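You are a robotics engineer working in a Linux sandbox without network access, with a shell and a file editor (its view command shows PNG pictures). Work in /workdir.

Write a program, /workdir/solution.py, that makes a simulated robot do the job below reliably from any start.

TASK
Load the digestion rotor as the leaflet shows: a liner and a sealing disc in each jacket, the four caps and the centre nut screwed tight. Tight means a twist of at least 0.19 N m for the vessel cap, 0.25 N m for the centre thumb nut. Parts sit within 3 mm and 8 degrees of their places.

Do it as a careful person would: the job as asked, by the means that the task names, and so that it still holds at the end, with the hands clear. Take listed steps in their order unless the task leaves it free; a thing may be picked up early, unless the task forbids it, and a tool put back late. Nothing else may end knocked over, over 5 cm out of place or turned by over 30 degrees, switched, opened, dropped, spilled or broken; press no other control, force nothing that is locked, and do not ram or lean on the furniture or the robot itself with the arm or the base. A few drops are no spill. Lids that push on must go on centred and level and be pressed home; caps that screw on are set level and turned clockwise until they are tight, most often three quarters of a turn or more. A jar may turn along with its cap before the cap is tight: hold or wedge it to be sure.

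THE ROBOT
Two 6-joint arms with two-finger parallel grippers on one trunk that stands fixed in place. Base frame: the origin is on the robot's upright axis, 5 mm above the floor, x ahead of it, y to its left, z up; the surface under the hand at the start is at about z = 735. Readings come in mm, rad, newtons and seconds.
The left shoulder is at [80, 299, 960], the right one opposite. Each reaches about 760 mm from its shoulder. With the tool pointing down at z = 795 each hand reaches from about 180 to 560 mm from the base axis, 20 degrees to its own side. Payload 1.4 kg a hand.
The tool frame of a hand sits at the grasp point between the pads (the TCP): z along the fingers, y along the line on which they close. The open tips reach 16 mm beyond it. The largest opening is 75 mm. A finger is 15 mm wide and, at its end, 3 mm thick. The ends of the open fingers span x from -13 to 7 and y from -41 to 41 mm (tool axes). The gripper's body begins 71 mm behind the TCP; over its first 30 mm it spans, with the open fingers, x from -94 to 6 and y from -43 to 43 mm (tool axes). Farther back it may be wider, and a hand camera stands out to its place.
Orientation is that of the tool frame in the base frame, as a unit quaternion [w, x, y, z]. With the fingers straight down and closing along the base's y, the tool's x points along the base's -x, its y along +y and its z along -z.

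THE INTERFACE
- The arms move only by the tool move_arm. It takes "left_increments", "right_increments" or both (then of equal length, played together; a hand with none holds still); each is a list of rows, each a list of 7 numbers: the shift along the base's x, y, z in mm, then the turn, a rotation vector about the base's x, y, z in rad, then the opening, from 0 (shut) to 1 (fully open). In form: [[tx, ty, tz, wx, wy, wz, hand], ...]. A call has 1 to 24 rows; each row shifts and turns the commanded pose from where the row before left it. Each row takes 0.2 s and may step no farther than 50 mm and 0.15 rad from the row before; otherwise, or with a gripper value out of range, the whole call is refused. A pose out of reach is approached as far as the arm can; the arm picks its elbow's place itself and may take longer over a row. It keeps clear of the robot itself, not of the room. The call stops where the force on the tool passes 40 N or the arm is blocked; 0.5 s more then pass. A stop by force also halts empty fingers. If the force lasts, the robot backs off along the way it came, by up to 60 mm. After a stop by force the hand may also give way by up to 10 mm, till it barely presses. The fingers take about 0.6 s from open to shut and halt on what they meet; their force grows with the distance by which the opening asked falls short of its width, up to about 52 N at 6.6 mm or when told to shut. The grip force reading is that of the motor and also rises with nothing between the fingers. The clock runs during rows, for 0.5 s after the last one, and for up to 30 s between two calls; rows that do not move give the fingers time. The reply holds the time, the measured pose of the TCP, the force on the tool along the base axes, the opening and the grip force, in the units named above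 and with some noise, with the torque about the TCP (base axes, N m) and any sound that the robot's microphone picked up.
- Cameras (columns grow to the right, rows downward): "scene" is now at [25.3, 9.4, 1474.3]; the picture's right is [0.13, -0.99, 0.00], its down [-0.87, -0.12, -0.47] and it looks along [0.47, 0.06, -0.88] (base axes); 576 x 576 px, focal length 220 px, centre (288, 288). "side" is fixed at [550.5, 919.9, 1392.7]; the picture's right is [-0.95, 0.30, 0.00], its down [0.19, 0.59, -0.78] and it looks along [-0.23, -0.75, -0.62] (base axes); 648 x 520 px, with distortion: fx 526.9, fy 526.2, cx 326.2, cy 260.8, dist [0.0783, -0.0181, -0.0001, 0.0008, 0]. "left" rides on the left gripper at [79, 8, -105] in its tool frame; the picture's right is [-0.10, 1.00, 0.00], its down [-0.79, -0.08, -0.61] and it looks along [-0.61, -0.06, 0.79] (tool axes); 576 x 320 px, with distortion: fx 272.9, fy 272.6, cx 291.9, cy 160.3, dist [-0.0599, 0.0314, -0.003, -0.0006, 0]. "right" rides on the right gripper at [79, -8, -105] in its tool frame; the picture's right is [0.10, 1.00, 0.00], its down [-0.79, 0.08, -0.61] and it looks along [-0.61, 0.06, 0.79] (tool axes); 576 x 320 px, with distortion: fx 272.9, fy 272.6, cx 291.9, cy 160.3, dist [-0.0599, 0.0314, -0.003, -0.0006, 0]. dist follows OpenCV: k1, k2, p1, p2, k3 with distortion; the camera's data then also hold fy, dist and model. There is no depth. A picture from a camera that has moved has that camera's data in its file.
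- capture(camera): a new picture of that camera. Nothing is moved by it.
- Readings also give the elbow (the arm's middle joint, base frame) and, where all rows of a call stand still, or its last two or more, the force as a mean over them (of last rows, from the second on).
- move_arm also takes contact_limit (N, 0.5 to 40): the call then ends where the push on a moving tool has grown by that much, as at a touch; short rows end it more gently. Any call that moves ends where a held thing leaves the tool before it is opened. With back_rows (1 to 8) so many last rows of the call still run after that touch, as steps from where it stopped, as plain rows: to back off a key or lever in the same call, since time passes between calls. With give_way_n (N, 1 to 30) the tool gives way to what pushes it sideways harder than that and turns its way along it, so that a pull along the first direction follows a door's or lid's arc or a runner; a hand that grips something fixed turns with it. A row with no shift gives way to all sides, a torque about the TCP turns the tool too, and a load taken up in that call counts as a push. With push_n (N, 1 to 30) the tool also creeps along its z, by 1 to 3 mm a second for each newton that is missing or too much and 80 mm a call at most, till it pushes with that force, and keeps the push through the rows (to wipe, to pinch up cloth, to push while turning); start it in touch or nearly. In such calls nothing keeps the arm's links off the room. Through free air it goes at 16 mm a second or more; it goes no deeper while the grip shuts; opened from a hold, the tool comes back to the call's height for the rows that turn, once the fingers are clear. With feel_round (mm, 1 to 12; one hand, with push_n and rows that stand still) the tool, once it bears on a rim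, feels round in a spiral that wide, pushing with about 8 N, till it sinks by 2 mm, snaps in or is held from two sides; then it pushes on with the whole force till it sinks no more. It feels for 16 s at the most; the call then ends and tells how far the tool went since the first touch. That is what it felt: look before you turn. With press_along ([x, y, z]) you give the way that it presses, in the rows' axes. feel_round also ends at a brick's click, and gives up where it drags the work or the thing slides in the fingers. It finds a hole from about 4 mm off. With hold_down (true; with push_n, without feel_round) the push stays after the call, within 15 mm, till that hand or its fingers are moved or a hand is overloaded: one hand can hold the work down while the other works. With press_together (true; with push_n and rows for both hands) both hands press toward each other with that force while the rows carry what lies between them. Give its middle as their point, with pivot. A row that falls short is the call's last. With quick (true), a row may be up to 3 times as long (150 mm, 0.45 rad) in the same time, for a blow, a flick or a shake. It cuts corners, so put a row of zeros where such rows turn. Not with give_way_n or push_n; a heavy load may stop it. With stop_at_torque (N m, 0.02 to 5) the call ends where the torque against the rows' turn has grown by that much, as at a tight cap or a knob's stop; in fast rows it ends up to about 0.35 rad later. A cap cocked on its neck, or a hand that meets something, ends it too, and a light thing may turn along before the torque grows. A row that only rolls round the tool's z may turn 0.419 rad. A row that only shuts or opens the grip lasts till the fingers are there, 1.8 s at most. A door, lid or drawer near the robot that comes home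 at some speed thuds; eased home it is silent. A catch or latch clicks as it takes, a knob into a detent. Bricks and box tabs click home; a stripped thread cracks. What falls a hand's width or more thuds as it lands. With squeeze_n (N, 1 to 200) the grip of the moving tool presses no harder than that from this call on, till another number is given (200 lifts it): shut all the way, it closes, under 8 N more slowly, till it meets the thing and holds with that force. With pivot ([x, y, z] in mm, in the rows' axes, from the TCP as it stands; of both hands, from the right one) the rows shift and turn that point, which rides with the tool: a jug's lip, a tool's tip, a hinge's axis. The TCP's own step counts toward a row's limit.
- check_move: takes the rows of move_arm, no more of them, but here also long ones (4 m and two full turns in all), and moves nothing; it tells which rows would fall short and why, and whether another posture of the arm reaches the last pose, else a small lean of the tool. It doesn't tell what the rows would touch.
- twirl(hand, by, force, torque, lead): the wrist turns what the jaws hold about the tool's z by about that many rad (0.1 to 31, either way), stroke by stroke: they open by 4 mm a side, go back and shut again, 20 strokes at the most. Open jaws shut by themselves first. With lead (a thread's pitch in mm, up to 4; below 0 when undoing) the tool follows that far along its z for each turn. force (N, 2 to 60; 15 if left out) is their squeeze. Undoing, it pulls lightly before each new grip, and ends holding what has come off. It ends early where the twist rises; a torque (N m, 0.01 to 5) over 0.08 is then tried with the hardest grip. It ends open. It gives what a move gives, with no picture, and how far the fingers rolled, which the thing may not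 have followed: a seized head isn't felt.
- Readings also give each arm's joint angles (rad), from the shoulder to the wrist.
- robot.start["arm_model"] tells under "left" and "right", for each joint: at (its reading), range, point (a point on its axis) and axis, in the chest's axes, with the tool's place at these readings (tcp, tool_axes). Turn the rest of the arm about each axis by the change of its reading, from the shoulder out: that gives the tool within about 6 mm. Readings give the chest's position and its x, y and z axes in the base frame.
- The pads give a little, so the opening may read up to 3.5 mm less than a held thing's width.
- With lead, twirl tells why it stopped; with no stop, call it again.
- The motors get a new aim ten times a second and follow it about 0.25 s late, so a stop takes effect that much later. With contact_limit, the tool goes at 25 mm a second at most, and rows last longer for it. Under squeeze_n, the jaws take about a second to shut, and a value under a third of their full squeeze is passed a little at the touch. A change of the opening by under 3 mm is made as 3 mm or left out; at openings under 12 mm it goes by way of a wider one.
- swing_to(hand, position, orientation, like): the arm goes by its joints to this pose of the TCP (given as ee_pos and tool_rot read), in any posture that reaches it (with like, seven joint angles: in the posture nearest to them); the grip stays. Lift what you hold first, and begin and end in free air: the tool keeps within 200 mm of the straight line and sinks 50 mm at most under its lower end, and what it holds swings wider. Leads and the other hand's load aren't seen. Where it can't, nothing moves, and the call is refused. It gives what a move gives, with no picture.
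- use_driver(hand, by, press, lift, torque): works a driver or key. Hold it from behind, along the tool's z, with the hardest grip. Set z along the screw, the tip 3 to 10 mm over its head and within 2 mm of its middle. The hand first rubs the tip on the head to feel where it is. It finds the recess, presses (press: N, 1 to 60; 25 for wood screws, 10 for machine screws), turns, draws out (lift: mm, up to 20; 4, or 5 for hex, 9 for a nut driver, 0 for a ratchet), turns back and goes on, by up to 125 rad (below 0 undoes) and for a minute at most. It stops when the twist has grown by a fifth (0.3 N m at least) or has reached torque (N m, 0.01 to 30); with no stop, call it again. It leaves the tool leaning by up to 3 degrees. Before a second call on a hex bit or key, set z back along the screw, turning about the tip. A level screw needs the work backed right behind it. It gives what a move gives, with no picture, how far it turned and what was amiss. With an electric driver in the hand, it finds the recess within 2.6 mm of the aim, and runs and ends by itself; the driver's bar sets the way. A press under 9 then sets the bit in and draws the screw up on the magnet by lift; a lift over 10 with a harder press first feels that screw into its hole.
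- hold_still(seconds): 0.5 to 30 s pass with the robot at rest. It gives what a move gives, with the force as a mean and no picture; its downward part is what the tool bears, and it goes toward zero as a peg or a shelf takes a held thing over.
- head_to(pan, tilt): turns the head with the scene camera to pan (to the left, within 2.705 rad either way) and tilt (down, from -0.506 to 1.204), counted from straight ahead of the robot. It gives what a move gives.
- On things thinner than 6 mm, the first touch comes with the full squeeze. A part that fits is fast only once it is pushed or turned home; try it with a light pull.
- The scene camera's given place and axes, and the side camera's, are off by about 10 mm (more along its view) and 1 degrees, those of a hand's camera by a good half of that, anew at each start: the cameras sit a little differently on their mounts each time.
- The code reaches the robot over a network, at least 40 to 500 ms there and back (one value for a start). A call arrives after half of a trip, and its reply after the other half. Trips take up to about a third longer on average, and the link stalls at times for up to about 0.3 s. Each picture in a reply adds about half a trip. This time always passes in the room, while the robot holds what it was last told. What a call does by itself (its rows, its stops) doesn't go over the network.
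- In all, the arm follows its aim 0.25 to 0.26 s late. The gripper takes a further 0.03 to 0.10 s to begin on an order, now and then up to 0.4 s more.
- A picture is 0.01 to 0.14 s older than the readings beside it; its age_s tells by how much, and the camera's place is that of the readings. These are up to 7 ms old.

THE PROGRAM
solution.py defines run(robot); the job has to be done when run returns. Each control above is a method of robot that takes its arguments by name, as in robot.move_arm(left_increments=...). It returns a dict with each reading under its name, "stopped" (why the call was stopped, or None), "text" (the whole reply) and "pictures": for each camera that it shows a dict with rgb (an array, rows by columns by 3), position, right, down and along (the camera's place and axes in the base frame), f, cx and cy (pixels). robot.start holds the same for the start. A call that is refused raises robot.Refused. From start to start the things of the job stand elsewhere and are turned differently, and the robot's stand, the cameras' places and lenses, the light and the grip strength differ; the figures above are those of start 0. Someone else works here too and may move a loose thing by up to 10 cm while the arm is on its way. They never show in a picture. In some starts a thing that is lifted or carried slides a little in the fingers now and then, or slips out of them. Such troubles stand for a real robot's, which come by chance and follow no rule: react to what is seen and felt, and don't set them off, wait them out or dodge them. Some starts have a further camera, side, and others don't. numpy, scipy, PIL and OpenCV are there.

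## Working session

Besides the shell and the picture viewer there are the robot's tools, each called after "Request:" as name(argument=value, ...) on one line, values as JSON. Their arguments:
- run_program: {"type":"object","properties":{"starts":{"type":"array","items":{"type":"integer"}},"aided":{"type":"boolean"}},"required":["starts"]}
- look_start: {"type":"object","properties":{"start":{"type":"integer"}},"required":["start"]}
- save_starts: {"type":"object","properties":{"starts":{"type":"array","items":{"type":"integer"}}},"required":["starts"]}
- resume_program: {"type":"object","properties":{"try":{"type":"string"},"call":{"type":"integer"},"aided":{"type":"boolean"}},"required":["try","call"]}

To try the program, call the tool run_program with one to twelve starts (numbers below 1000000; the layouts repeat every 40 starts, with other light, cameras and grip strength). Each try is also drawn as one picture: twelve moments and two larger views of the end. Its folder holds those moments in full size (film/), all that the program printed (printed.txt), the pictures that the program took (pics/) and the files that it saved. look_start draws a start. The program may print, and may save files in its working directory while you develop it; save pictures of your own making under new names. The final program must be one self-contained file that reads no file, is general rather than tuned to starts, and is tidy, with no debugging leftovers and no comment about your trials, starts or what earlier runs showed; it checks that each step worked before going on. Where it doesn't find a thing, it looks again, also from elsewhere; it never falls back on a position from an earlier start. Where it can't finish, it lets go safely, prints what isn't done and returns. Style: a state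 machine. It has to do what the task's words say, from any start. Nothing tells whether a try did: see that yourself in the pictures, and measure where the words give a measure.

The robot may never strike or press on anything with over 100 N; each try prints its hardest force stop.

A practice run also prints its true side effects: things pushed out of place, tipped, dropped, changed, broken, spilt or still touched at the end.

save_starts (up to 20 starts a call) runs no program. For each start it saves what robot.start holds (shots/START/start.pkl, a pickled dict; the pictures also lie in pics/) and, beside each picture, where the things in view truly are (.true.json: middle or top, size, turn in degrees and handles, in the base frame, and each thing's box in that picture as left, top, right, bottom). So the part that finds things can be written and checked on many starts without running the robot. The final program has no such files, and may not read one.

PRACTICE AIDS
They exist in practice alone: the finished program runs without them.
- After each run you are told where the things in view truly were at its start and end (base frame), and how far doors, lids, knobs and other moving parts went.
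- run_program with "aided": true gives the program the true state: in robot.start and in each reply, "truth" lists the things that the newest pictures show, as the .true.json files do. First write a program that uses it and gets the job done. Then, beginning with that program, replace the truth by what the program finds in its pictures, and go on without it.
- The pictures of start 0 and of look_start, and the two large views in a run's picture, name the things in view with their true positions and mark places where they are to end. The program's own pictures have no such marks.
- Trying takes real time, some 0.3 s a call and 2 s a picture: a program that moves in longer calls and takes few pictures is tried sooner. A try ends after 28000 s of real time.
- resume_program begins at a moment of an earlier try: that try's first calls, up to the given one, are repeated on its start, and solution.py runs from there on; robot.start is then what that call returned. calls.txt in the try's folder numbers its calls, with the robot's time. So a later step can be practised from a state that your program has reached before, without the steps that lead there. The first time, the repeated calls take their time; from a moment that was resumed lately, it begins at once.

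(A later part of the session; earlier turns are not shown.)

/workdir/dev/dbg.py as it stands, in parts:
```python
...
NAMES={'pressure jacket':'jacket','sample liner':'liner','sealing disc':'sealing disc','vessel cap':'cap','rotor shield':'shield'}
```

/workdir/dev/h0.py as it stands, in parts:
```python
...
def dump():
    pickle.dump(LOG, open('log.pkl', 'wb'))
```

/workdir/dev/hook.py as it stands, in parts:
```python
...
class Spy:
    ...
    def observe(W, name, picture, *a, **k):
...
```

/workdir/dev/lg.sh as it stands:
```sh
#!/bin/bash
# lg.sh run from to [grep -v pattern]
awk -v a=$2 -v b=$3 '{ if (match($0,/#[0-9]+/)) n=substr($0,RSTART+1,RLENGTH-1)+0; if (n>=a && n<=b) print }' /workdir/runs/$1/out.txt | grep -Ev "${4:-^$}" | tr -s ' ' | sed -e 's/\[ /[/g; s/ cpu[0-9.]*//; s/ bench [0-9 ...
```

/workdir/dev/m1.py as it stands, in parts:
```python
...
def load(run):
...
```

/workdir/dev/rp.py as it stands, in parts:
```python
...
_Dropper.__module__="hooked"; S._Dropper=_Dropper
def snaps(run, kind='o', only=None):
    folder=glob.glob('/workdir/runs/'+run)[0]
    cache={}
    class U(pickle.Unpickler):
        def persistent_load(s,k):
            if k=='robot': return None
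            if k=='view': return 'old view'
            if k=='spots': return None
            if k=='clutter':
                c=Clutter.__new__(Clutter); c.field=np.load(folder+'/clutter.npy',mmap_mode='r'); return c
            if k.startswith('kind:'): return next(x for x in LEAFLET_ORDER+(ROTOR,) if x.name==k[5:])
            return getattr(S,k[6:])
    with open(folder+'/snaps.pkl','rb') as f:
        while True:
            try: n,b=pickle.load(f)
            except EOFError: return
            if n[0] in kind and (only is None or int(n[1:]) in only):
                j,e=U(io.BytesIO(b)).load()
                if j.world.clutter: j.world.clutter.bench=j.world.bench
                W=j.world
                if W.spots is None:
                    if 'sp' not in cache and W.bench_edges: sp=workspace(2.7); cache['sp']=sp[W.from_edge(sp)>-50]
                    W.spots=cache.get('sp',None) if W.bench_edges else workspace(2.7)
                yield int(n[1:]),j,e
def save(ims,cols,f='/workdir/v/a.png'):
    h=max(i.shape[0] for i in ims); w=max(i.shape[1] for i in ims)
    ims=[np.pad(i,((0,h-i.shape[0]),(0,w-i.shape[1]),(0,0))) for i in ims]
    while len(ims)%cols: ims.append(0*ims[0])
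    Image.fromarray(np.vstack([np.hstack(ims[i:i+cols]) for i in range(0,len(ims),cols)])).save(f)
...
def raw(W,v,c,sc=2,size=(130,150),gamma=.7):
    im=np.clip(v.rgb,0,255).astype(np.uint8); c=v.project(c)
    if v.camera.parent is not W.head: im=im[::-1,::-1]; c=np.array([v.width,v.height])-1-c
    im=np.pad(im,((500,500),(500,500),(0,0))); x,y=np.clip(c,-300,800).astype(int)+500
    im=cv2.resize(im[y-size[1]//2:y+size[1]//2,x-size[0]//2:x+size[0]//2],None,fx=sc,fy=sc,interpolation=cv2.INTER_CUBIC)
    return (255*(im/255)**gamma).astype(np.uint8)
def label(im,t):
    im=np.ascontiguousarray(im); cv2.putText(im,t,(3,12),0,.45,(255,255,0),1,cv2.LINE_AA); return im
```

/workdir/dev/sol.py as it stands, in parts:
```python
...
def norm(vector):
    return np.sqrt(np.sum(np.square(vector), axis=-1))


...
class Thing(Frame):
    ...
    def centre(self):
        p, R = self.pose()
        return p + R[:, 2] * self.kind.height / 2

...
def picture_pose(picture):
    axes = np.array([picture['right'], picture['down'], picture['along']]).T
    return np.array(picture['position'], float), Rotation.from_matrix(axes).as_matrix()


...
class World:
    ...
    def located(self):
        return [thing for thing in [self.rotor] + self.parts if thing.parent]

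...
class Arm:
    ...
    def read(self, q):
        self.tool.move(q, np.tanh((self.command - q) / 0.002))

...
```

```bash
cd /workdir; python dev/sm.py '036*' | cut -c1-900; ls -la runs/036_start*/snaps.pkl; df -h /workdir | tail -1
```

```text
036_start146  SEARCH14 J J50:gc <TESTDROP the held thing jacket>[REC58] SEARCH61 J J231:gc <TESTDROP the held thing jacket>[REC238] SEARCH241 L383:g[down] J397:g[down] J415:g <DROP6>[REC421] SEARCH424 J550:(FLIP) J554:g[down] J568:g[down] J581:g[down] J SEARCH626 J639: SEARCH642 SEARCH768 J777: SEARCH781 SEARCH900 SEARCH907 J915: SEARCH918 finish <Not done: 1 x jacket not in place, 4 x liner not in place, 4 x sealing disc not in place, >
036_start37  SEARCH13 J J J J L L178:g <TESTDROP the held thing liner>[REC184] SEARCH187 L L SEARCH423 SEARCH439 L638:g[down] L655:g[down] L668:g[down] L D703:gc <TESTDROP the held thing sealing disc>[REC711] SEARCH714 D D D D C810:gcairS C829:g <TESTDROP the held thing cap>[REC836] SEARCH839 C842:gcairS C868:gc <TESTDROP the held thing cap>[REC876] SEARCH879 C882:gcairS C900:gcairS
036_start38  SEARCH14 J19:gc <TESTDROP the held thing jacket>[REC26] SEARCH29 J J66:gc <TESTDROP the held thing jacket>[REC74] SEARCH77 J86:gc <TESTDROP the held thing jacket>[REC95] SEARCH98 J111:g[down] J J163:g[down] J177:g[down] J190:g[down] J203:g[down] J217:g[down] J232:g[down] J246:g[down] J J289:g[down] J304:(FLIP) SEARCH307 J310:g[down] SEARCH326 J330:(FLIP) J333: SEARCH336 J343: SEARCH346 J351:g[down] SEARCH367 J370:(FLIP) J373:(FLIP) J378:g[down] J394:g[down] J407:(FLIP) J410: J413:g[down] J427:g[down] J442:g[down] J455:g[down] J468:g[down] J482:g[down] J495:g[down] J510:(FLIP) J513:(FLIP) J516:(FLIP) J519:(FLIP) J523:(FLIP) J527:(FLIP) drag J549:(FLIP) J553:(FLIP) J557:g[down] J573:gcair(T z-2.0 l1.2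) L600:gc <TESTDROP the held thing liner>[REC610] SEARCH613 L620:gc <TESTDROP the held thing liner>[REC627] SEARCH630 L635:gc <TESTDROP the held thing liner>[REC643] SEARCH646 L65
036_start39  SEARCH13 J J J76:g[down] J J120:g[down] J139:gc <TESTDROP the held thing jacket>[REC148] SEARCH151 J161:g[down] J176:g[down] J L224:gc <TESTDROP the held thing liner>[REC231] SEARCH234 L L259:gc <TESTDROP the held thing liner>[REC269] SEARCH272 L L297:gc <TESTDROP the held thing liner>[REC305] SEARCH308 L313:g[down] SEARCH328 L D351:g[down] L365:g[down] L381:g[down] L398:g[down] L D D457:g <TESTDROP the held thing sealing disc>[REC465] SEARCH468 D D502:gc <TESTDROP the held thing sealing disc>[REC509] SEARCH512 D519:gc <TESTDROP the held thing sealing disc>[REC529] SEARCH532 D537:(FLIP) D540:(FLIP) drag drag drag drag drag drag drag drag drag drag drag drag drag drag drag drag SEARCH818 D823: SEARCH826 D946:gca(HF)[down] SEARCH966 D1084:(FLIP) SEARCH1088 D1099:g[down] D1115:(FLIP) SEARCH1118 D D1163:gca(HF)[down] D1186: SEARCH1189 D1197:(FLIP) SEARCH1200 D1206:(FLIP) finish 
036_start44  SEARCH14 J J J J100:g[down] J115:g <TESTDROP the held thing jacket>[REC122] SEARCH125 SEARCH368 J375: SEARCH379 SEARCH540 J553: SEARCH557 SEARCH774 J787: SEARCH790 SEARCH963 J976: SEARCH980 finish <Not done: 1 x jacket not in place, 4 x liner not in place, 4 x sealing disc not in place, >
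036_start45  SEARCH15 J J50:gc <DROP5>[REC57] SEARCH60 J220:gc <TESTDROP the held thing jacket>[REC227] SEARCH230 J J SEARCH441 J449:g[down] J465:g[down] J482:gc <TESTDROP the held thing jacket>[REC490] SEARCH493 J499: <a row fell short>[REC500] J503:g[down] J519:g[down] J L L587:g <DROP6>[REC593] SEARCH596 L601:g <TESTDROP the held thing liner>[REC608] SEARCH611 L L638:g[down] L656:gc <TESTDROP the held thing liner>[REC665] SEARCH668 L674:g[down] L L724:g[down] L D764:gc <TESTDROP the held thing sealing disc>[REC771] SEARCH774 D922:g <TESTDROP the held thing sealing disc>[REC928] SEARCH931 D D1099:gc <TESTDROP the held thing sealing disc>[REC1107] SEARCH1110 D1245:gc <TESTDROP the held thing sealing disc>[REC1253] SEARCH1256
036_start46  SEARCH14 J19:gc <TESTDROP the held thing jacket>[REC27] SEARCH30 J J J87:g <TESTDROP the held thing jacket>[REC96] SEARCH99 J J132:g[down] J147:g[down] SEARCH161 J L185:gc <TESTDROP the held thing liner>[REC192] SEARCH195 L L224:g <TESTDROP the held thing liner>[REC230] SEARCH233 L238:gc <TESTDROP the held thing liner>[REC245] SEARCH248 L303:g[down] L L346:g[down] L359:g[down] L SEARCH398 L406:g[down] L419:g[down] L D453:gc <TESTDROP the held thing sealing disc>[REC462] SEARCH465 D468:gc <TESTDROP the held thing sealing disc>[REC477] SEARCH480 D D510:(FLIP) D D drag drag drag drag drag drag drag drag SEARCH694 D701:gca(HF)[down] D719: SEARCH724 D730: SEARCH733 D739: SEARCH744 D749: SEARCH754 D760: SEARCH766 D772:(FLIP) SEARCH777 SEARCH784 D787:gca(HF)[down] SEARCH808 SEARCH933 SEARCH939 D943: SEARCH947 SEARCH954 D958: SEARCH961 D966: SEARCH971 SEARCH978 D982: SEARCH986 D992:
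036_start47  SEARCH14 J19:gc <TESTDROP the held thing jacket>[REC28] SEARCH31 J78: SEARCH81 J101:gc <TESTDROP the held thing jacket>[REC108] SEARCH111 SEARCH255 J J418:g <TESTDROP the held thing jacket>[REC424] SEARCH427 J SEARCH576 J711: SEARCH715 J851: SEARCH857 SEARCH1005 J1017:(FLIP) J1021:g[down] J J1068: SEARCH1071 SEARCH1215 J1222:g[down] J L L1281:gcai
036_start48  SEARCH14 drag drag drag drag drag drag J101:gc <TESTDROP the held thing jacket>[REC109] SEARCH112 SEARCH118 J SEARCH158 J164:gc <TESTDROP the held thing jacket>[REC172] SEARCH175 J J220:(FLIP) J223:g[down] J J267:g[down] J285:g[down] J299:g[down] J313:g[down] J327:g[down] J342:g[down] J356:g[down] J370:g[down] J385:g[down] J399:g[down] J413:g[down] J427:g[down] J440:g[down] J455:g[down] J469:g[down] J483:g[down] J497:g[down] J511:g[down] J525:g[down] J539:g[down] J554:g[down] J568:g[down] J582:g[down] J596:g[down] J611:g[down] J625:g[down] J639:g[down] J654:g[down] J669:g[down] J683:g[down] J696:g[down] J709:g[down] J723:g[down] J739:g[down] J753:g[down] J767:g[down] J782:g[down] J796:g[down] J810:g[down] J824:g[down] J838:g[down] J852:g[down] J866:g[down] J880:g[down] J894:g[down] J909:g[down] J924:g[down] J938:g[down] J952:g[down] J966:g[down] J980:g[down] J994:g[down] J10
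036_start50  SEARCH14 J J J SEARCH111 J L139:g <TESTDROP the held thing liner>[REC147] SEARCH150 L L174:gc <TESTDROP the held thing liner>[REC182] SEARCH185 L L214:g[down] L L256:g L263:g L269:g drag L285:g drag L302:g drag L319:g L325:g L331:g[down] L D D398: SEARCH401 D405:gc <TESTDROP the held thing sealing disc>[REC414] SEARCH417 D422: SEARCH425 D430:gc <TESTDROP the held thing sealing disc>[REC440] SEARCH443 D456:gcacaiair SEARCH487 D493: SEARCH496 D D524: SEARCH527 D532: SEARCH535 D540: SEARCH545 D551:(FLIP) drag drag SEARCH593 drag drag drag SEARCH655 drag drag drag SEARCH717 D723:(FLIP) SEARCH726 D C759:gcairS C786:gcairS C805:gc <TESTDROP the held thing cap>[REC814] SEARCH817 C822:(FLIP) C825:gcairS C854:g[down] C870:(FLIP) C875:(FLIP) C880:g[down] C896:g <DROP5>[REC902] SEARCH905 C908:gcairS
036_start51  SEARCH14 J J53:gc <TESTDROP the held thing jacket>[REC61] SEARCH64 J J107:gc <TESTDROP the held thing jacket>[REC118] SEARCH121 J148:g[down] SEARCH165 J168:g[down] SEARCH183 J186:g[down] J J234:g[down] J254:g[down] SEARCH270 J273:gc <DROP1>[REC280] SEARCH283 J288:g[down] J301:g[down] J L L L391:g[down] L406:gc <TESTDROP the held thing liner>[REC416] SEARCH419 L473:g[down] <TESTDROP the held thing liner>[REC482] SEARCH485 L592: SEARCH597 SEARCH713 drag drag drag drag drag drag SEARCH842 drag drag SEARCH865 L913: SEARCH920 drag drag drag drag drag drag drag drag SEARCH1010 L1024: <a row fell short>[REC1025] L1028: <a row fell short>[REC1029] L1032: <a row fell short>[REC1033] L1036: <a row fell short>[REC1037] L1040: <a row fell short>[REC1041] L1044: <a row fell short>[REC1045] L1048: <a row fell short>[REC1049] L1052: <a row fell short>[REC1053] L1056: <a row fell short>[REC
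036_start52  SEARCH14 J J J J99:g <TESTDROP the held thing jacket>[REC105] SEARCH108 J L L L L211:gc <TESTDROP the held thing liner>[REC219] SEARCH222 L229:g[down] L D D305:gc <TESTDROP the held thing sealing disc>[REC315] SEARCH318 D D D360:gc <TESTDROP the held thing sealing disc>[REC367] SEARCH370 D C390:gcair(T z0.9 l4.5)S C409:gc <TESTDROP the held thing cap>[REC419] SEARCH422 C425:gcairS C446:gc <TESTDROP the held thing cap>[REC453] SEARCH456 C461:(FLIP) C464:gcairS C488:g[down] C505:g[down] C520:gcairS
-rw-r--r-- 1 agent agent 424441431 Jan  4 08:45 runs/036_start146/snaps.pkl
-rw-r--r-- 1 agent agent 371530891 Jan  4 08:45 runs/036_start37/snaps.pkl
-rw-r--r-- 1 agent agent 677036669 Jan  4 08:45 runs/036_start38/snaps.pkl
-rw-r--r-- 1 agent agent 544741349 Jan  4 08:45 runs/036_start39/snaps.pkl
-rw-r--r-- 1 agent agent 431913649 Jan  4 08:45 runs/036_start44/snaps.pkl
-rw-r--r-- 1 agent agent 537034816 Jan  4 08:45 runs/036_start45/snaps.pkl
-rw-r--r-- 1 agent agent 504741452 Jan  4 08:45 runs/036_start46/snaps.pkl
-rw-r--r-- 1 agent agent 511195106 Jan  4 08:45 runs/036_start47/snaps.pkl
-rw-r--r-- 1 agent agent 575521297 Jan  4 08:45 runs/036_start48/snaps.pkl
-rw-r--r-- 1 agent agent 444451983 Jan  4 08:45 runs/036_start50/snaps.pkl
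-rw-r--r-- 1 agent agent 486695082 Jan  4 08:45 runs/036_start51/snaps.pkl
-rw-r--r-- 1 agent agent 239588392 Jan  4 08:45 runs/036_start52/snaps.pkl
/dev/vda        252G   12G   70G  15% /
```

```bash
cd /workdir; W=230 dev/lg.sh 036_start146 56 75 'move'; echo ....; W=230 dev/lg.sh 036_start146 215 232 'move|look' | tail -20; ls runs/036_start146 | grep -v '^v0' | head -20; tail -30 runs/036_start146/printed.txt | cut -c1-300
```

```text
== #57 t108 w130 carry jacket 1 [279. 364.2 770.7] left cost 0.2 tilt 0.30 yaw 0.52 
 | heard: thud, thud
== #58 t110 w132 recover jacket 1 [285.4 366.8 835.5] left cost 0.2 tilt 0.30 yaw 0.38 
== #60 t113 w134 choose
 #61 look scene rotor [482.1 92. ] -1.580 r80 s92 j66 j91 c99 c100 c99 c100 d100 d100 d97 d100 l99 l100 l95 n100
== #61 t113 w136 search jacket 1 [285.4 366.8 835.5] left cost 0.2 tilt 0.30 yaw 0.38 
 #63 look scene rotor [482.2 92. ] -1.580 r80 s93 j68 j91 j87 c99 c100 c98 c100 d100 d100 d98 d100 l100 l100 l100 l95 n100
 found jacket[741. 284. 20.] s0.74 lean90 missing []
 #65 look left rotor [482.1 92. ] -1.580 j94 c100 d82 l91 !j[741. 284.]
 found missing ['jacket']
 #67 look scene rotor [482.2 92. ] -1.580 r81 s91 j70 j92 j87 c99 c100 c98 c100 d100 d100 d98 d96 l100 l100 l100 l96 n100
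 found jacket[682. 286. 80.] s0.72 lean180 missing []
 #69 look left rotor [482.2 91.9] -1.580 j96 c100 d82 l99 !j[682. 286.]
 found missing ['jacket']
 #71 look scene rotor [482.2 91.9] -1.581 r80 s91 j67 j92 j87 c99 c99 c99 c100 d100 d100 d98 d98 l99 l99 l100 l96 n100
 found jacket[746. 290. 19.] s0.71 lean90 missing []
 #73 look left rotor [482.3 91.9] -1.581 j91 l92 !j[746. 290.]
 found missing ['jacket']
 #75 look left rotor [482.3 92. ] -1.581 j97 c97 d77 l92
 found missing ['jacket']
....
 held [0.1 -0.2 -0.6] lean 0.6 sup 0.91
 truth [435.0, 54.0, 807.0] [-3.5 2.1 2. ] yaw -90.0 0.9 tilt 0
 REL jacket -1.4 -0.3 2.2 0.5
 held [0.3 -0.2 -0.8] lean 0.6 sup 0.92
 truth [436.0, 54.0, 807.0] [-4.1 0.7 2. ] yaw -90.0 0.7 tilt 0
 REL jacket -1.9 -0.8 2.2 0.5
 held [0.3 -0.2 -0.8] lean 0.2 sup 0.87
 truth [437.0, 55.0, 807.0] [-4.1 1.4 1.2] yaw -90.0 0.5 tilt 1
 REL jacket -1.7 -0.4 1.4 0.5
== #222 t479 w441 insert jacket 4 [441. 53.7 765.8] left cost 0.4 tilt 0.50 yaw 0.79 
== #224 t483 w445 release jacket 4 [442.3 53.9 745. ] left cost 0.4 tilt 0.50 yaw 0.79 
== #227 t487 w448 check jacket 4 [441.8 53.6 744.8] left cost 0.4 tilt 0.50 yaw 0.79 
 truth [439.0, 57.0, 786.0] [-2.2 3.6 0.4] yaw -89.0 0.4 tilt 0
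 SEATED jacket True -0.0 -0.4 -0.9 lean 0.7 sup 0.90
== #228 t487 w450 choose
 truth [439.0, 57.0, 786.0] [-3.6 3. -0.1] yaw -89.0 1.2 tilt 0
== #229 t487 w453 inspect jacket 3 [625.2 397.9 729.9] left cost 2.0 tilt 0.60 yaw 0.13 
 truth [615.0, 401.0, 770.0] [-9.3 2.5 0.1] yaw 128.0 0.5 tilt 0
 FLATS True 0.93 2.5
== #231 t494 w458 approach jacket 3 [624.3 398.6 729.9] left cost 3.1 tilt 0.60 yaw -0.26 
calls.txt
clutter.npy
film
film.png
moves.pkl
out.txt
pics
printed.txt
snaps.pkl
solution.py
v1001.jpg
v1003.jpg
v1007.jpg
v1010.jpg
v1015.jpg
v1019.jpg
v1022.jpg
v1024.jpg
v1026.jpg
v1028.jpg
t2400 w2168 n1054 [3, 0, 0, 0, 0, 0] 0 survey1 search11 choose26 inspec4 approa15 grasp11 carry5 align3 insert3 releas3 check3 recove3 set_do5 finish1 report1
```

```bash
cd /workdir/dev; cat > d1.py <<'E'
# for every search in the stress runs: which true parts are not located, and how they lie
from rp import *
import sys
for run in sorted(glob.glob('/workdir/runs/'+sys.argv[1])):
    run=run.split('/')[-1]
    last=None
    for n,j,(name,pic,a,k,truth) in snaps(run,'o'):
        if name!='scene' or not truth: continue
        W=j.world
        if not W.parts: continue
        miss=[t for t in truth if t['name'] in S.NAMES and not any(p.kind.name==S.NAMES[t['name']] and norm(p.centre()-t['centre'])<35 for p in W.located())]
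        s=' '.join('%s%s t%d'%(t['name'].split()[-1][0],(np.array(t['centre'])-W.bench.p).round().astype(int),t['tilt']) for t in miss)
        if s and s!=last: print(run[-3:],n,s)
        last=s or last
E
python d1.py '036*' > /tmp/d1.txt; cat /tmp/d1.txt | tr -s ' ' | cut -c1-110 | awk '{printf "%s | ", $0} END {print ""}' | fold -w 4000
```

```text
146 61 j[-158 746 -723] t90 | 146 67 j[-158 746 -722] t90 | 146 199 j[-158 746 -721] t90 | 146 241 j[-158 746 -721] t90 j[615 297 19] t90 | 146 249 j[-158 746 -721] t90 | 146 383 j[-158 746 -722] t90 | 146 424 j[-158 746 -722] t90 j[310 130 18] t90 | 146 550 j[-158 746 -722] t90 | t37 15 d[ 197 -190 13] t0 | t37 187 l[629 201 17] t87 | t37 714 d[ 274 -107 9] t0 | t37 879 c[ 544 -224 19] t0 | t38 29 j[284 507 21] t90 | t38 77 j[338 311 22] t90 l[312 353 19] t87 | t38 98 j[566 666 22] t90 | t38 309 d[637 519 13] t0 | t38 336 j[350 179 42] t180 | t38 367 s[560 5 15] t0 | t38 613 l[426 795 18] t87 | t38 630 l[334 568 18] t87 | t38 646 l[534 406 17] t87 | t38 764 d[637 519 11] t0 | t38 775 l[346 172 18] t87 | t38 919 d[637 519 11] t0 | t38 1033 d[392 286 11] t180 | t38 1049 d[421 506 11] t180 | t38 1065 d[392 286 11] t180 | t38 1081 d[652 515 15] t56 | t38 1087 d[421 506 11] t180 d[392 286 11] t180 | t38 1097 d[421 506 11] t180 | t38 1108 d[392 286 11] t180 | t38 1116 d[652 515 15] t56 | t38 1126 d[421 506 11] t180 d[392 286 11] t180 | t38 1134 d[392 286 11] t180 | t38 1154 d[652 515 15] t56 | t38 1244 d[652 515 15] t56 d[392 286 11] t180 | t39 151 j[431 203 20] t90 | t39 234 l[615 -76 17] t87 | t39 272 l[480 137 37] t0 | t39 308 l[503 269 17] t87 | t39 328 d[604 -45 10] t0 | t39 468 d[445 38 10] t0 | t39 512 d[395 312 10] t180 | t39 532 d[450 258 10] t180 | t39 820 d[330 297 10] t180 d[353 338 10] t180 | t39 826 d[353 338 10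] t180 | t39 966 d[330 6 10] t180 d[353 338 10] t180 | t39 1084 d[353 338 11] t180 | t39 1091 d[330 6 11] t180 d[353 338 11] t180 | t39 1121 d[333 8 10] t180 d[353 338 10] t180 | t39 1189 d[333 3 10] t180 | t44 125 j[192 -57 21] t90 | t44 127 j[180 -65 21] t91 l[609 63 38] t0 | t44 166 j[171 -73 20] t91 | t44 368 j[171 -73 16] t91 | t44 963 j[171 -73 15] t91 | t44 1215 j[171 -73 16] t91 | t45 60 j[335 29 33] t70 | t45 218 j[335 29 32] t70 | t45 230 j[335 29 32] t70 j[391 323 43] t0 | t45 376 j[335 29 32] t70 | t45 493 j[219 11 20] t90 | t45 496 j[219 11 21] t90 | t45 596 l[310 436 17] t87 | t45 611 l[306 214 17] t87 | t45 668 l[307 0 17] t87 | t45 774 d[809 20 10] t180 | t45 931 d[ 255 -146 10] t0 d[809 20 10] t180 | t45 940 d[809 20 10] t180 | t45 1110 d[809 20 10] t180 d[278 140 10] t0 | t45 1118 d[809 20 10] t180 | t45 1256 d[809 20 10] t180 d[ 394 -154 10] t180 | t45 1264 d[809 20 10] t180 | t46 30 j[331 295 20] t90 j[605 125 41] t0 d[268 280 10] t0 | t46 32 j[331 295 20] t90 | t46 99 j[608 120 42] t0 | t46 164 l[459 244 37] t0 | t46 195 l[295 131 17] t87 | t46 233 l[447 308 17] t87 | t46 248 l[590 246 28] t66 | t46 465 d[319 -3 10] t0 | t46 480 d[448 401 10] t180 | t46 696 d[350 301 10] t180 | t46 724 d[305 81 10] t180 | t46 786 c[ 357 -560 20] t0 | t46 808 d[302 78 10] t180 | t46 942 s[ 535 -362 13] t0 | t46 947 d[302 78 10] t180 | t46 957 s[ 535 -362 13] t0 | t46 961 d[302 78 10] t180 | t46 981 s[ 535 -362 13] t0 | t46 986 d[302 78 10] t180 | t46 1007 s[ 535 -362 13] t0 | t46 1011 d[302 78 10] t180 | t47 31 j[540 190 29] t74 | t47 37 j[540 190 30] t74 | t47 81 j[540 190 28] t74 | t47 111 j[272 -62 30] t69 | t47 427 j[272 -62 30] t69 j[226 254 39] t0 | t47 433 j[272 -62 30] t69 | t47 715 j[540 190 27] t74 j[272 -62 30] t69 | t47 851 j[272 -62 30] t69 | t47 857 j[540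 190 27] t74 j[272 -62 30] t69 | t47 1071 j[272 -62 30] t69 | t48 112 j[296 74 23] t90 | t48 121 c[ 541 -552 23] t0 | t48 161 l[652 400 39] t0 | t48 175 j[499 586 21] t89 | t50 114 j[581 488 41] t0 | t50 150 l[455 421 18] t87 | t50 185 l[600 244 18] t87 | t50 401 d[251 39 10] t0 | t50 417 d[308 94 10] t180 | t50 445 d[312 101 9] t180 | t50 487 d[312 101 8] t180 | t50 490 d[312 101 8] t180 c[ 505 -356 18] t0 | t50 496 d[312 101 8] t180 | t50 499 d[312 101 8] t180 c[ 505 -356 18] t0 | t50 527 d[312 101 8] t180 | t50 548 d[312 101 8] t180 c[ 505 -356 18] t0 | t50 596 c[ 505 -356 18] t0 | t50 720 d[308 6 8] t180 | t50 905 c[416 226 18] t0 | t51 64 j[640 339 22] t90 | t51 121 j[619 167 29] t74 | t51 165 d[752 197 10] t0 | t51 270 d[752 197 9] t0 | t
51 283 j[509 330 19] t90 | t51 419 l[ 99 154 -686] t88 | t51 422 l[ 99 154 -686] t88 c[ 541 -523 19] t0 | t51 428 l[ 99 154 -686] t88 | t51 485 l[ 99 154 -686] t88 l[772 113 16] t87 | t51 721 l[ 99 154 -686] t88 | t51 842 l[ 99 154 -686] t88 d[752 197 9] t0 | t51 846 l[ 99 154 -686] t88 | t51 868 l[ 99 154 -686] t88 l[711 95 16] t88 | t51 928 l[ 99 154 -686] t88 | t51 1013 l[ 99 154 -686] t88 l[700 93 16] t88 | t51 1069 l[ 99 154 -686] t88 | t52 108 j[304 410 40] t0 | t52 222 l[290 367 14] t87 | t52 318 d[333 13 8] t0 | t52 370 d[259 192 8] t0 | t52 422 c[ 589 -228 18] t0 | 
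```

```bash
cd /workdir/dev; cat > mk_ds.py <<'E'
# collect hand views that show a true part which is not upright, with the job's state, into small files
from rp import *
import sys, os
os.makedirs('/workdir/dev/ds',exist_ok=True)
idx=[]
for run in sorted(glob.glob('/workdir/runs/'+sys.argv[1])):
    run=run.split('/')[-1]; seen=Counter()
    for n,j,(name,pic,a,k,truth) in snaps(run,'o'):
        if not truth: continue
        W=j.world
        eye,axes=picture_pose(pic)
        for t in truth:
            if t['name'] not in S.NAMES or t['tilt']<30 or t['centre'][2]<600: continue
            c=np.array(t['centre']); off=(c-eye)@axes
            if any(isinstance(p.parent,Tool) and norm(p.centre()-c)<40 for p in W.parts): continue
            if name!='scene' and (norm(off)>400 or abs(off[0]/off[2])>0.8 or abs(off[1]/off[2])>0.45): continue
            key=(t['name'],tuple((c//25).astype(int)),name=='scene',norm(off)<220)
            seen[key]+=1
            if seen[key]<=(1 if name=='scene' else 3): idx.append((run,n,name,S.NAMES[t['name']],c,t['tilt'],t['yaw'],float(norm(off))))
pickle.dump(idx,open('/workdir/dev/ds/idx.pkl','wb'))
print(Counter((i[3],i[2]=='scene',i[7]<220,'inv' if i[5]>150 else 'lie' if 84<i[5]<96 else 'prop') for i in idx))
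E
python mk_ds.py '036*'
```

```text
Counter({('sealing disc', False, True, 'inv'): 108, ('liner', False, True, 'lie'): 73, ('jacket', False, True, 'lie'): 53, ('sealing disc', False, False, 'inv'): 49, ('liner', False, False, 'lie'): 38, ('sealing disc', True, False, 'inv'): 33, ('liner', True, False, 'lie'): 29, ('jacket', False, False, 'lie'): 27, ('jacket', True, False, 'lie'): 25, ('jacket', False, False, 'prop'): 12, ('jacket', False, True, 'prop'): 7, ('cap', False, True, 'lie'): 6, ('sealing disc', False, False, 'prop'): 5, ('sealing disc', False, True, 'prop'): 4, ('jacket', True, False, 'prop'): 4, ('jacket', False, True, 'inv'): 3, ('liner', False, False, 'prop'): 3, ('jacket', False, False, 'inv'): 2, ('sealing disc', True, False, 'prop'): 2, ('liner', False, True, 'prop'): 2, ('cap', True, False, 'lie'): 2, ('jacket', True, False, 'inv'): 1, ('liner', True, False, 'prop'): 1})
```

```bash
cd /workdir/dev; cat > mk_ds2.py <<'E'
# copy the chosen snapshots into small per-run files that survive
import pickle, os, shutil, collections
idx=pickle.load(open('ds/idx.pkl','rb'))
by=collections.defaultdict(set)
for i in idx: by[i[0]].add('o%04d'%i[1])
for run,names in by.items():
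    with open('/workdir/runs/%s/snaps.pkl'%run,'rb') as f:
        os.makedirs('ds/'+run,exist_ok=True); shutil.copy('/workdir/runs/%s/clutter.npy'%run,'ds/'+run)
        while True:
            try: n,b=pickle.load(f)
            except EOFError: break
            if n in names: pickle.dump((n,b),open('ds/%s/%s.pkl'%(run,n),'wb'))
E
python mk_ds2.py; du -sh ds
python - <<'E'
s=open('/workdir/dev/rp.py').read()
s=s.replace("""def snaps(run, kind='o', only=None):
    folder=glob.glob('/workdir/runs/'+run)[0]
""","""def one(run,n): return next(snaps(run,'o',None,'o%04d.pkl'%n))
def snaps(run, kind='o', only=None, file=None):
    folder=glob.glob(('/workdir/dev/ds/' if file else '/workdir/runs/')+run)[0]
""").replace("with open(folder+'/snaps.pkl','rb') as f:","with open(folder+'/'+(file or 'snaps.pkl'),'rb') as f:")
open('/workdir/dev/rp.py','w').write(s)
E
cat > v1.py <<'E'
from rp import *
idx=pickle.load(open('ds/idx.pkl','rb'))
sel=[(k,i) for k,i in enumerate(idx) if eval(sys.argv[1],dict(kind=i[3],head=i[2]=='scene',d=i[7],tilt=i[5],k=k))]
sel=sel[::max(1,-(-len(sel)//int(sys.argv[2])))]
ims=[]
for k,(run,n,name,kind,c,tilt,yaw,d) in sel:
    n,j,(name,pic,a,kw,truth)=one(run,n); W=j.world; v=W.observe(name,pic)
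    sc=float(sys.argv[3]); sz=int(240/sc)//2*2
    ims.append(label(raw(W,v,c,sc,(sz,sz)),'%d %s#%d t%d y%d'%(k,run[9:],n,tilt,yaw)))
save(ims,6)
E
python v1.py "kind=='jacket' and not head and d<220" 30 1.2
```

```text
470M	ds
```

View /workdir/v/a.png

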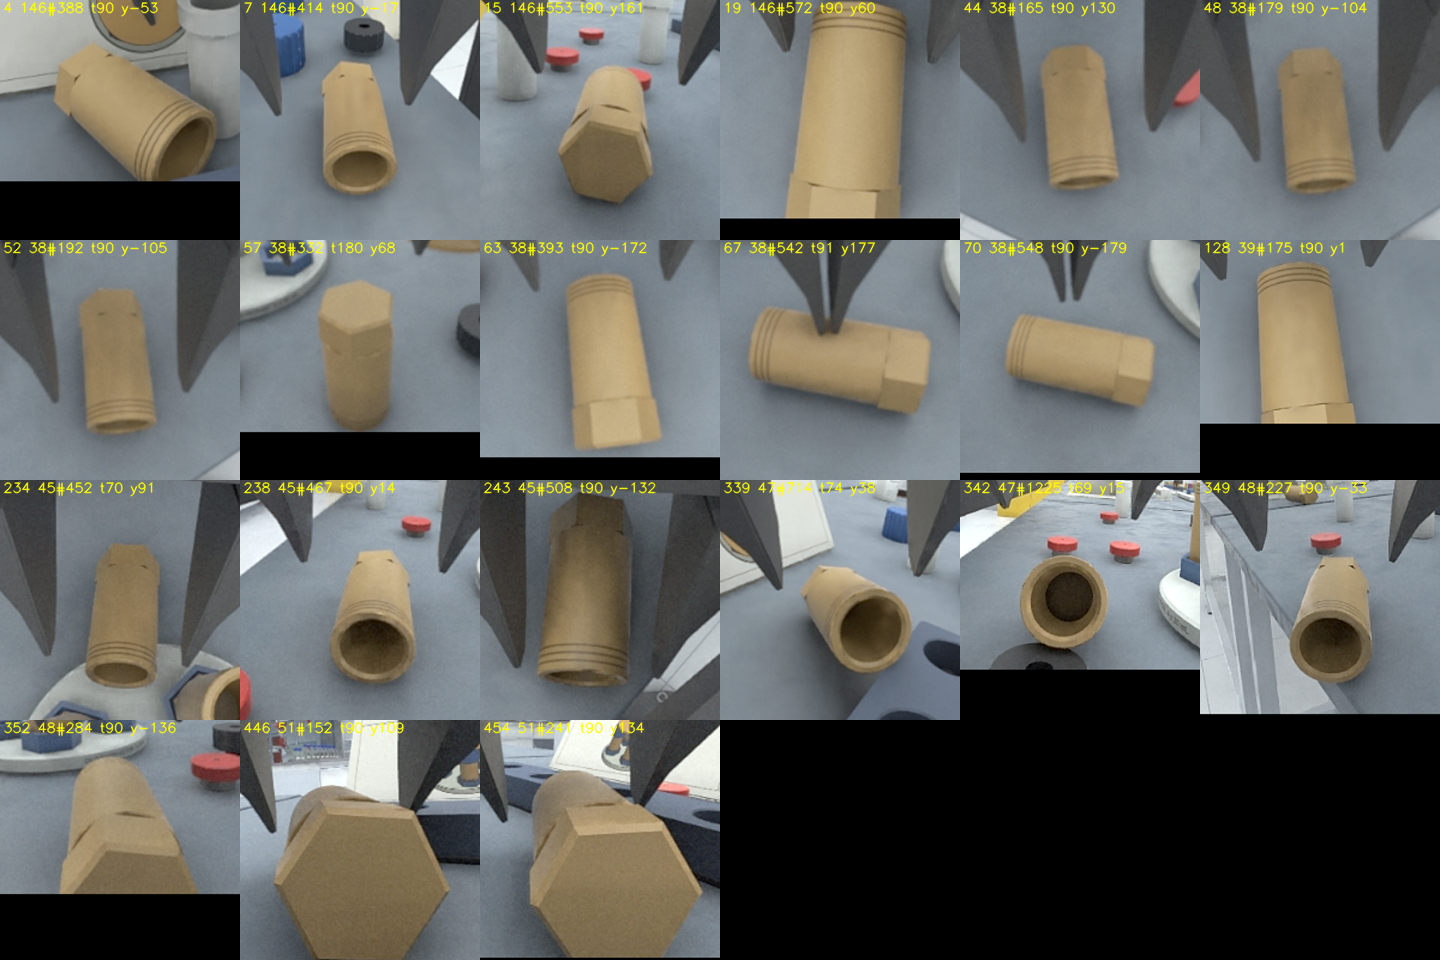

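```bash
cd /workdir/dev; python v1.py "kind=='liner' and not head" 18 1.4; cp ../v/a.png ../v/b.png; python v1.py "kind=='sealing disc' and (head and k%3==0 or tilt<90 and k%2 or d>220 and k%8==0)" 18 4; python - <<'E'
from PIL import Image
a,b=Image.open('/workdir/v/b.png'),Image.open('/workdir/v/a.png')
c=Image.new('RGB',(max(a.width,b.width),a.height+b.height)); c.paste(a,(0,0)); c.paste(b,(0,a.height)); c.save('/workdir/v/a.png')
E
```

```text
(no output)
```

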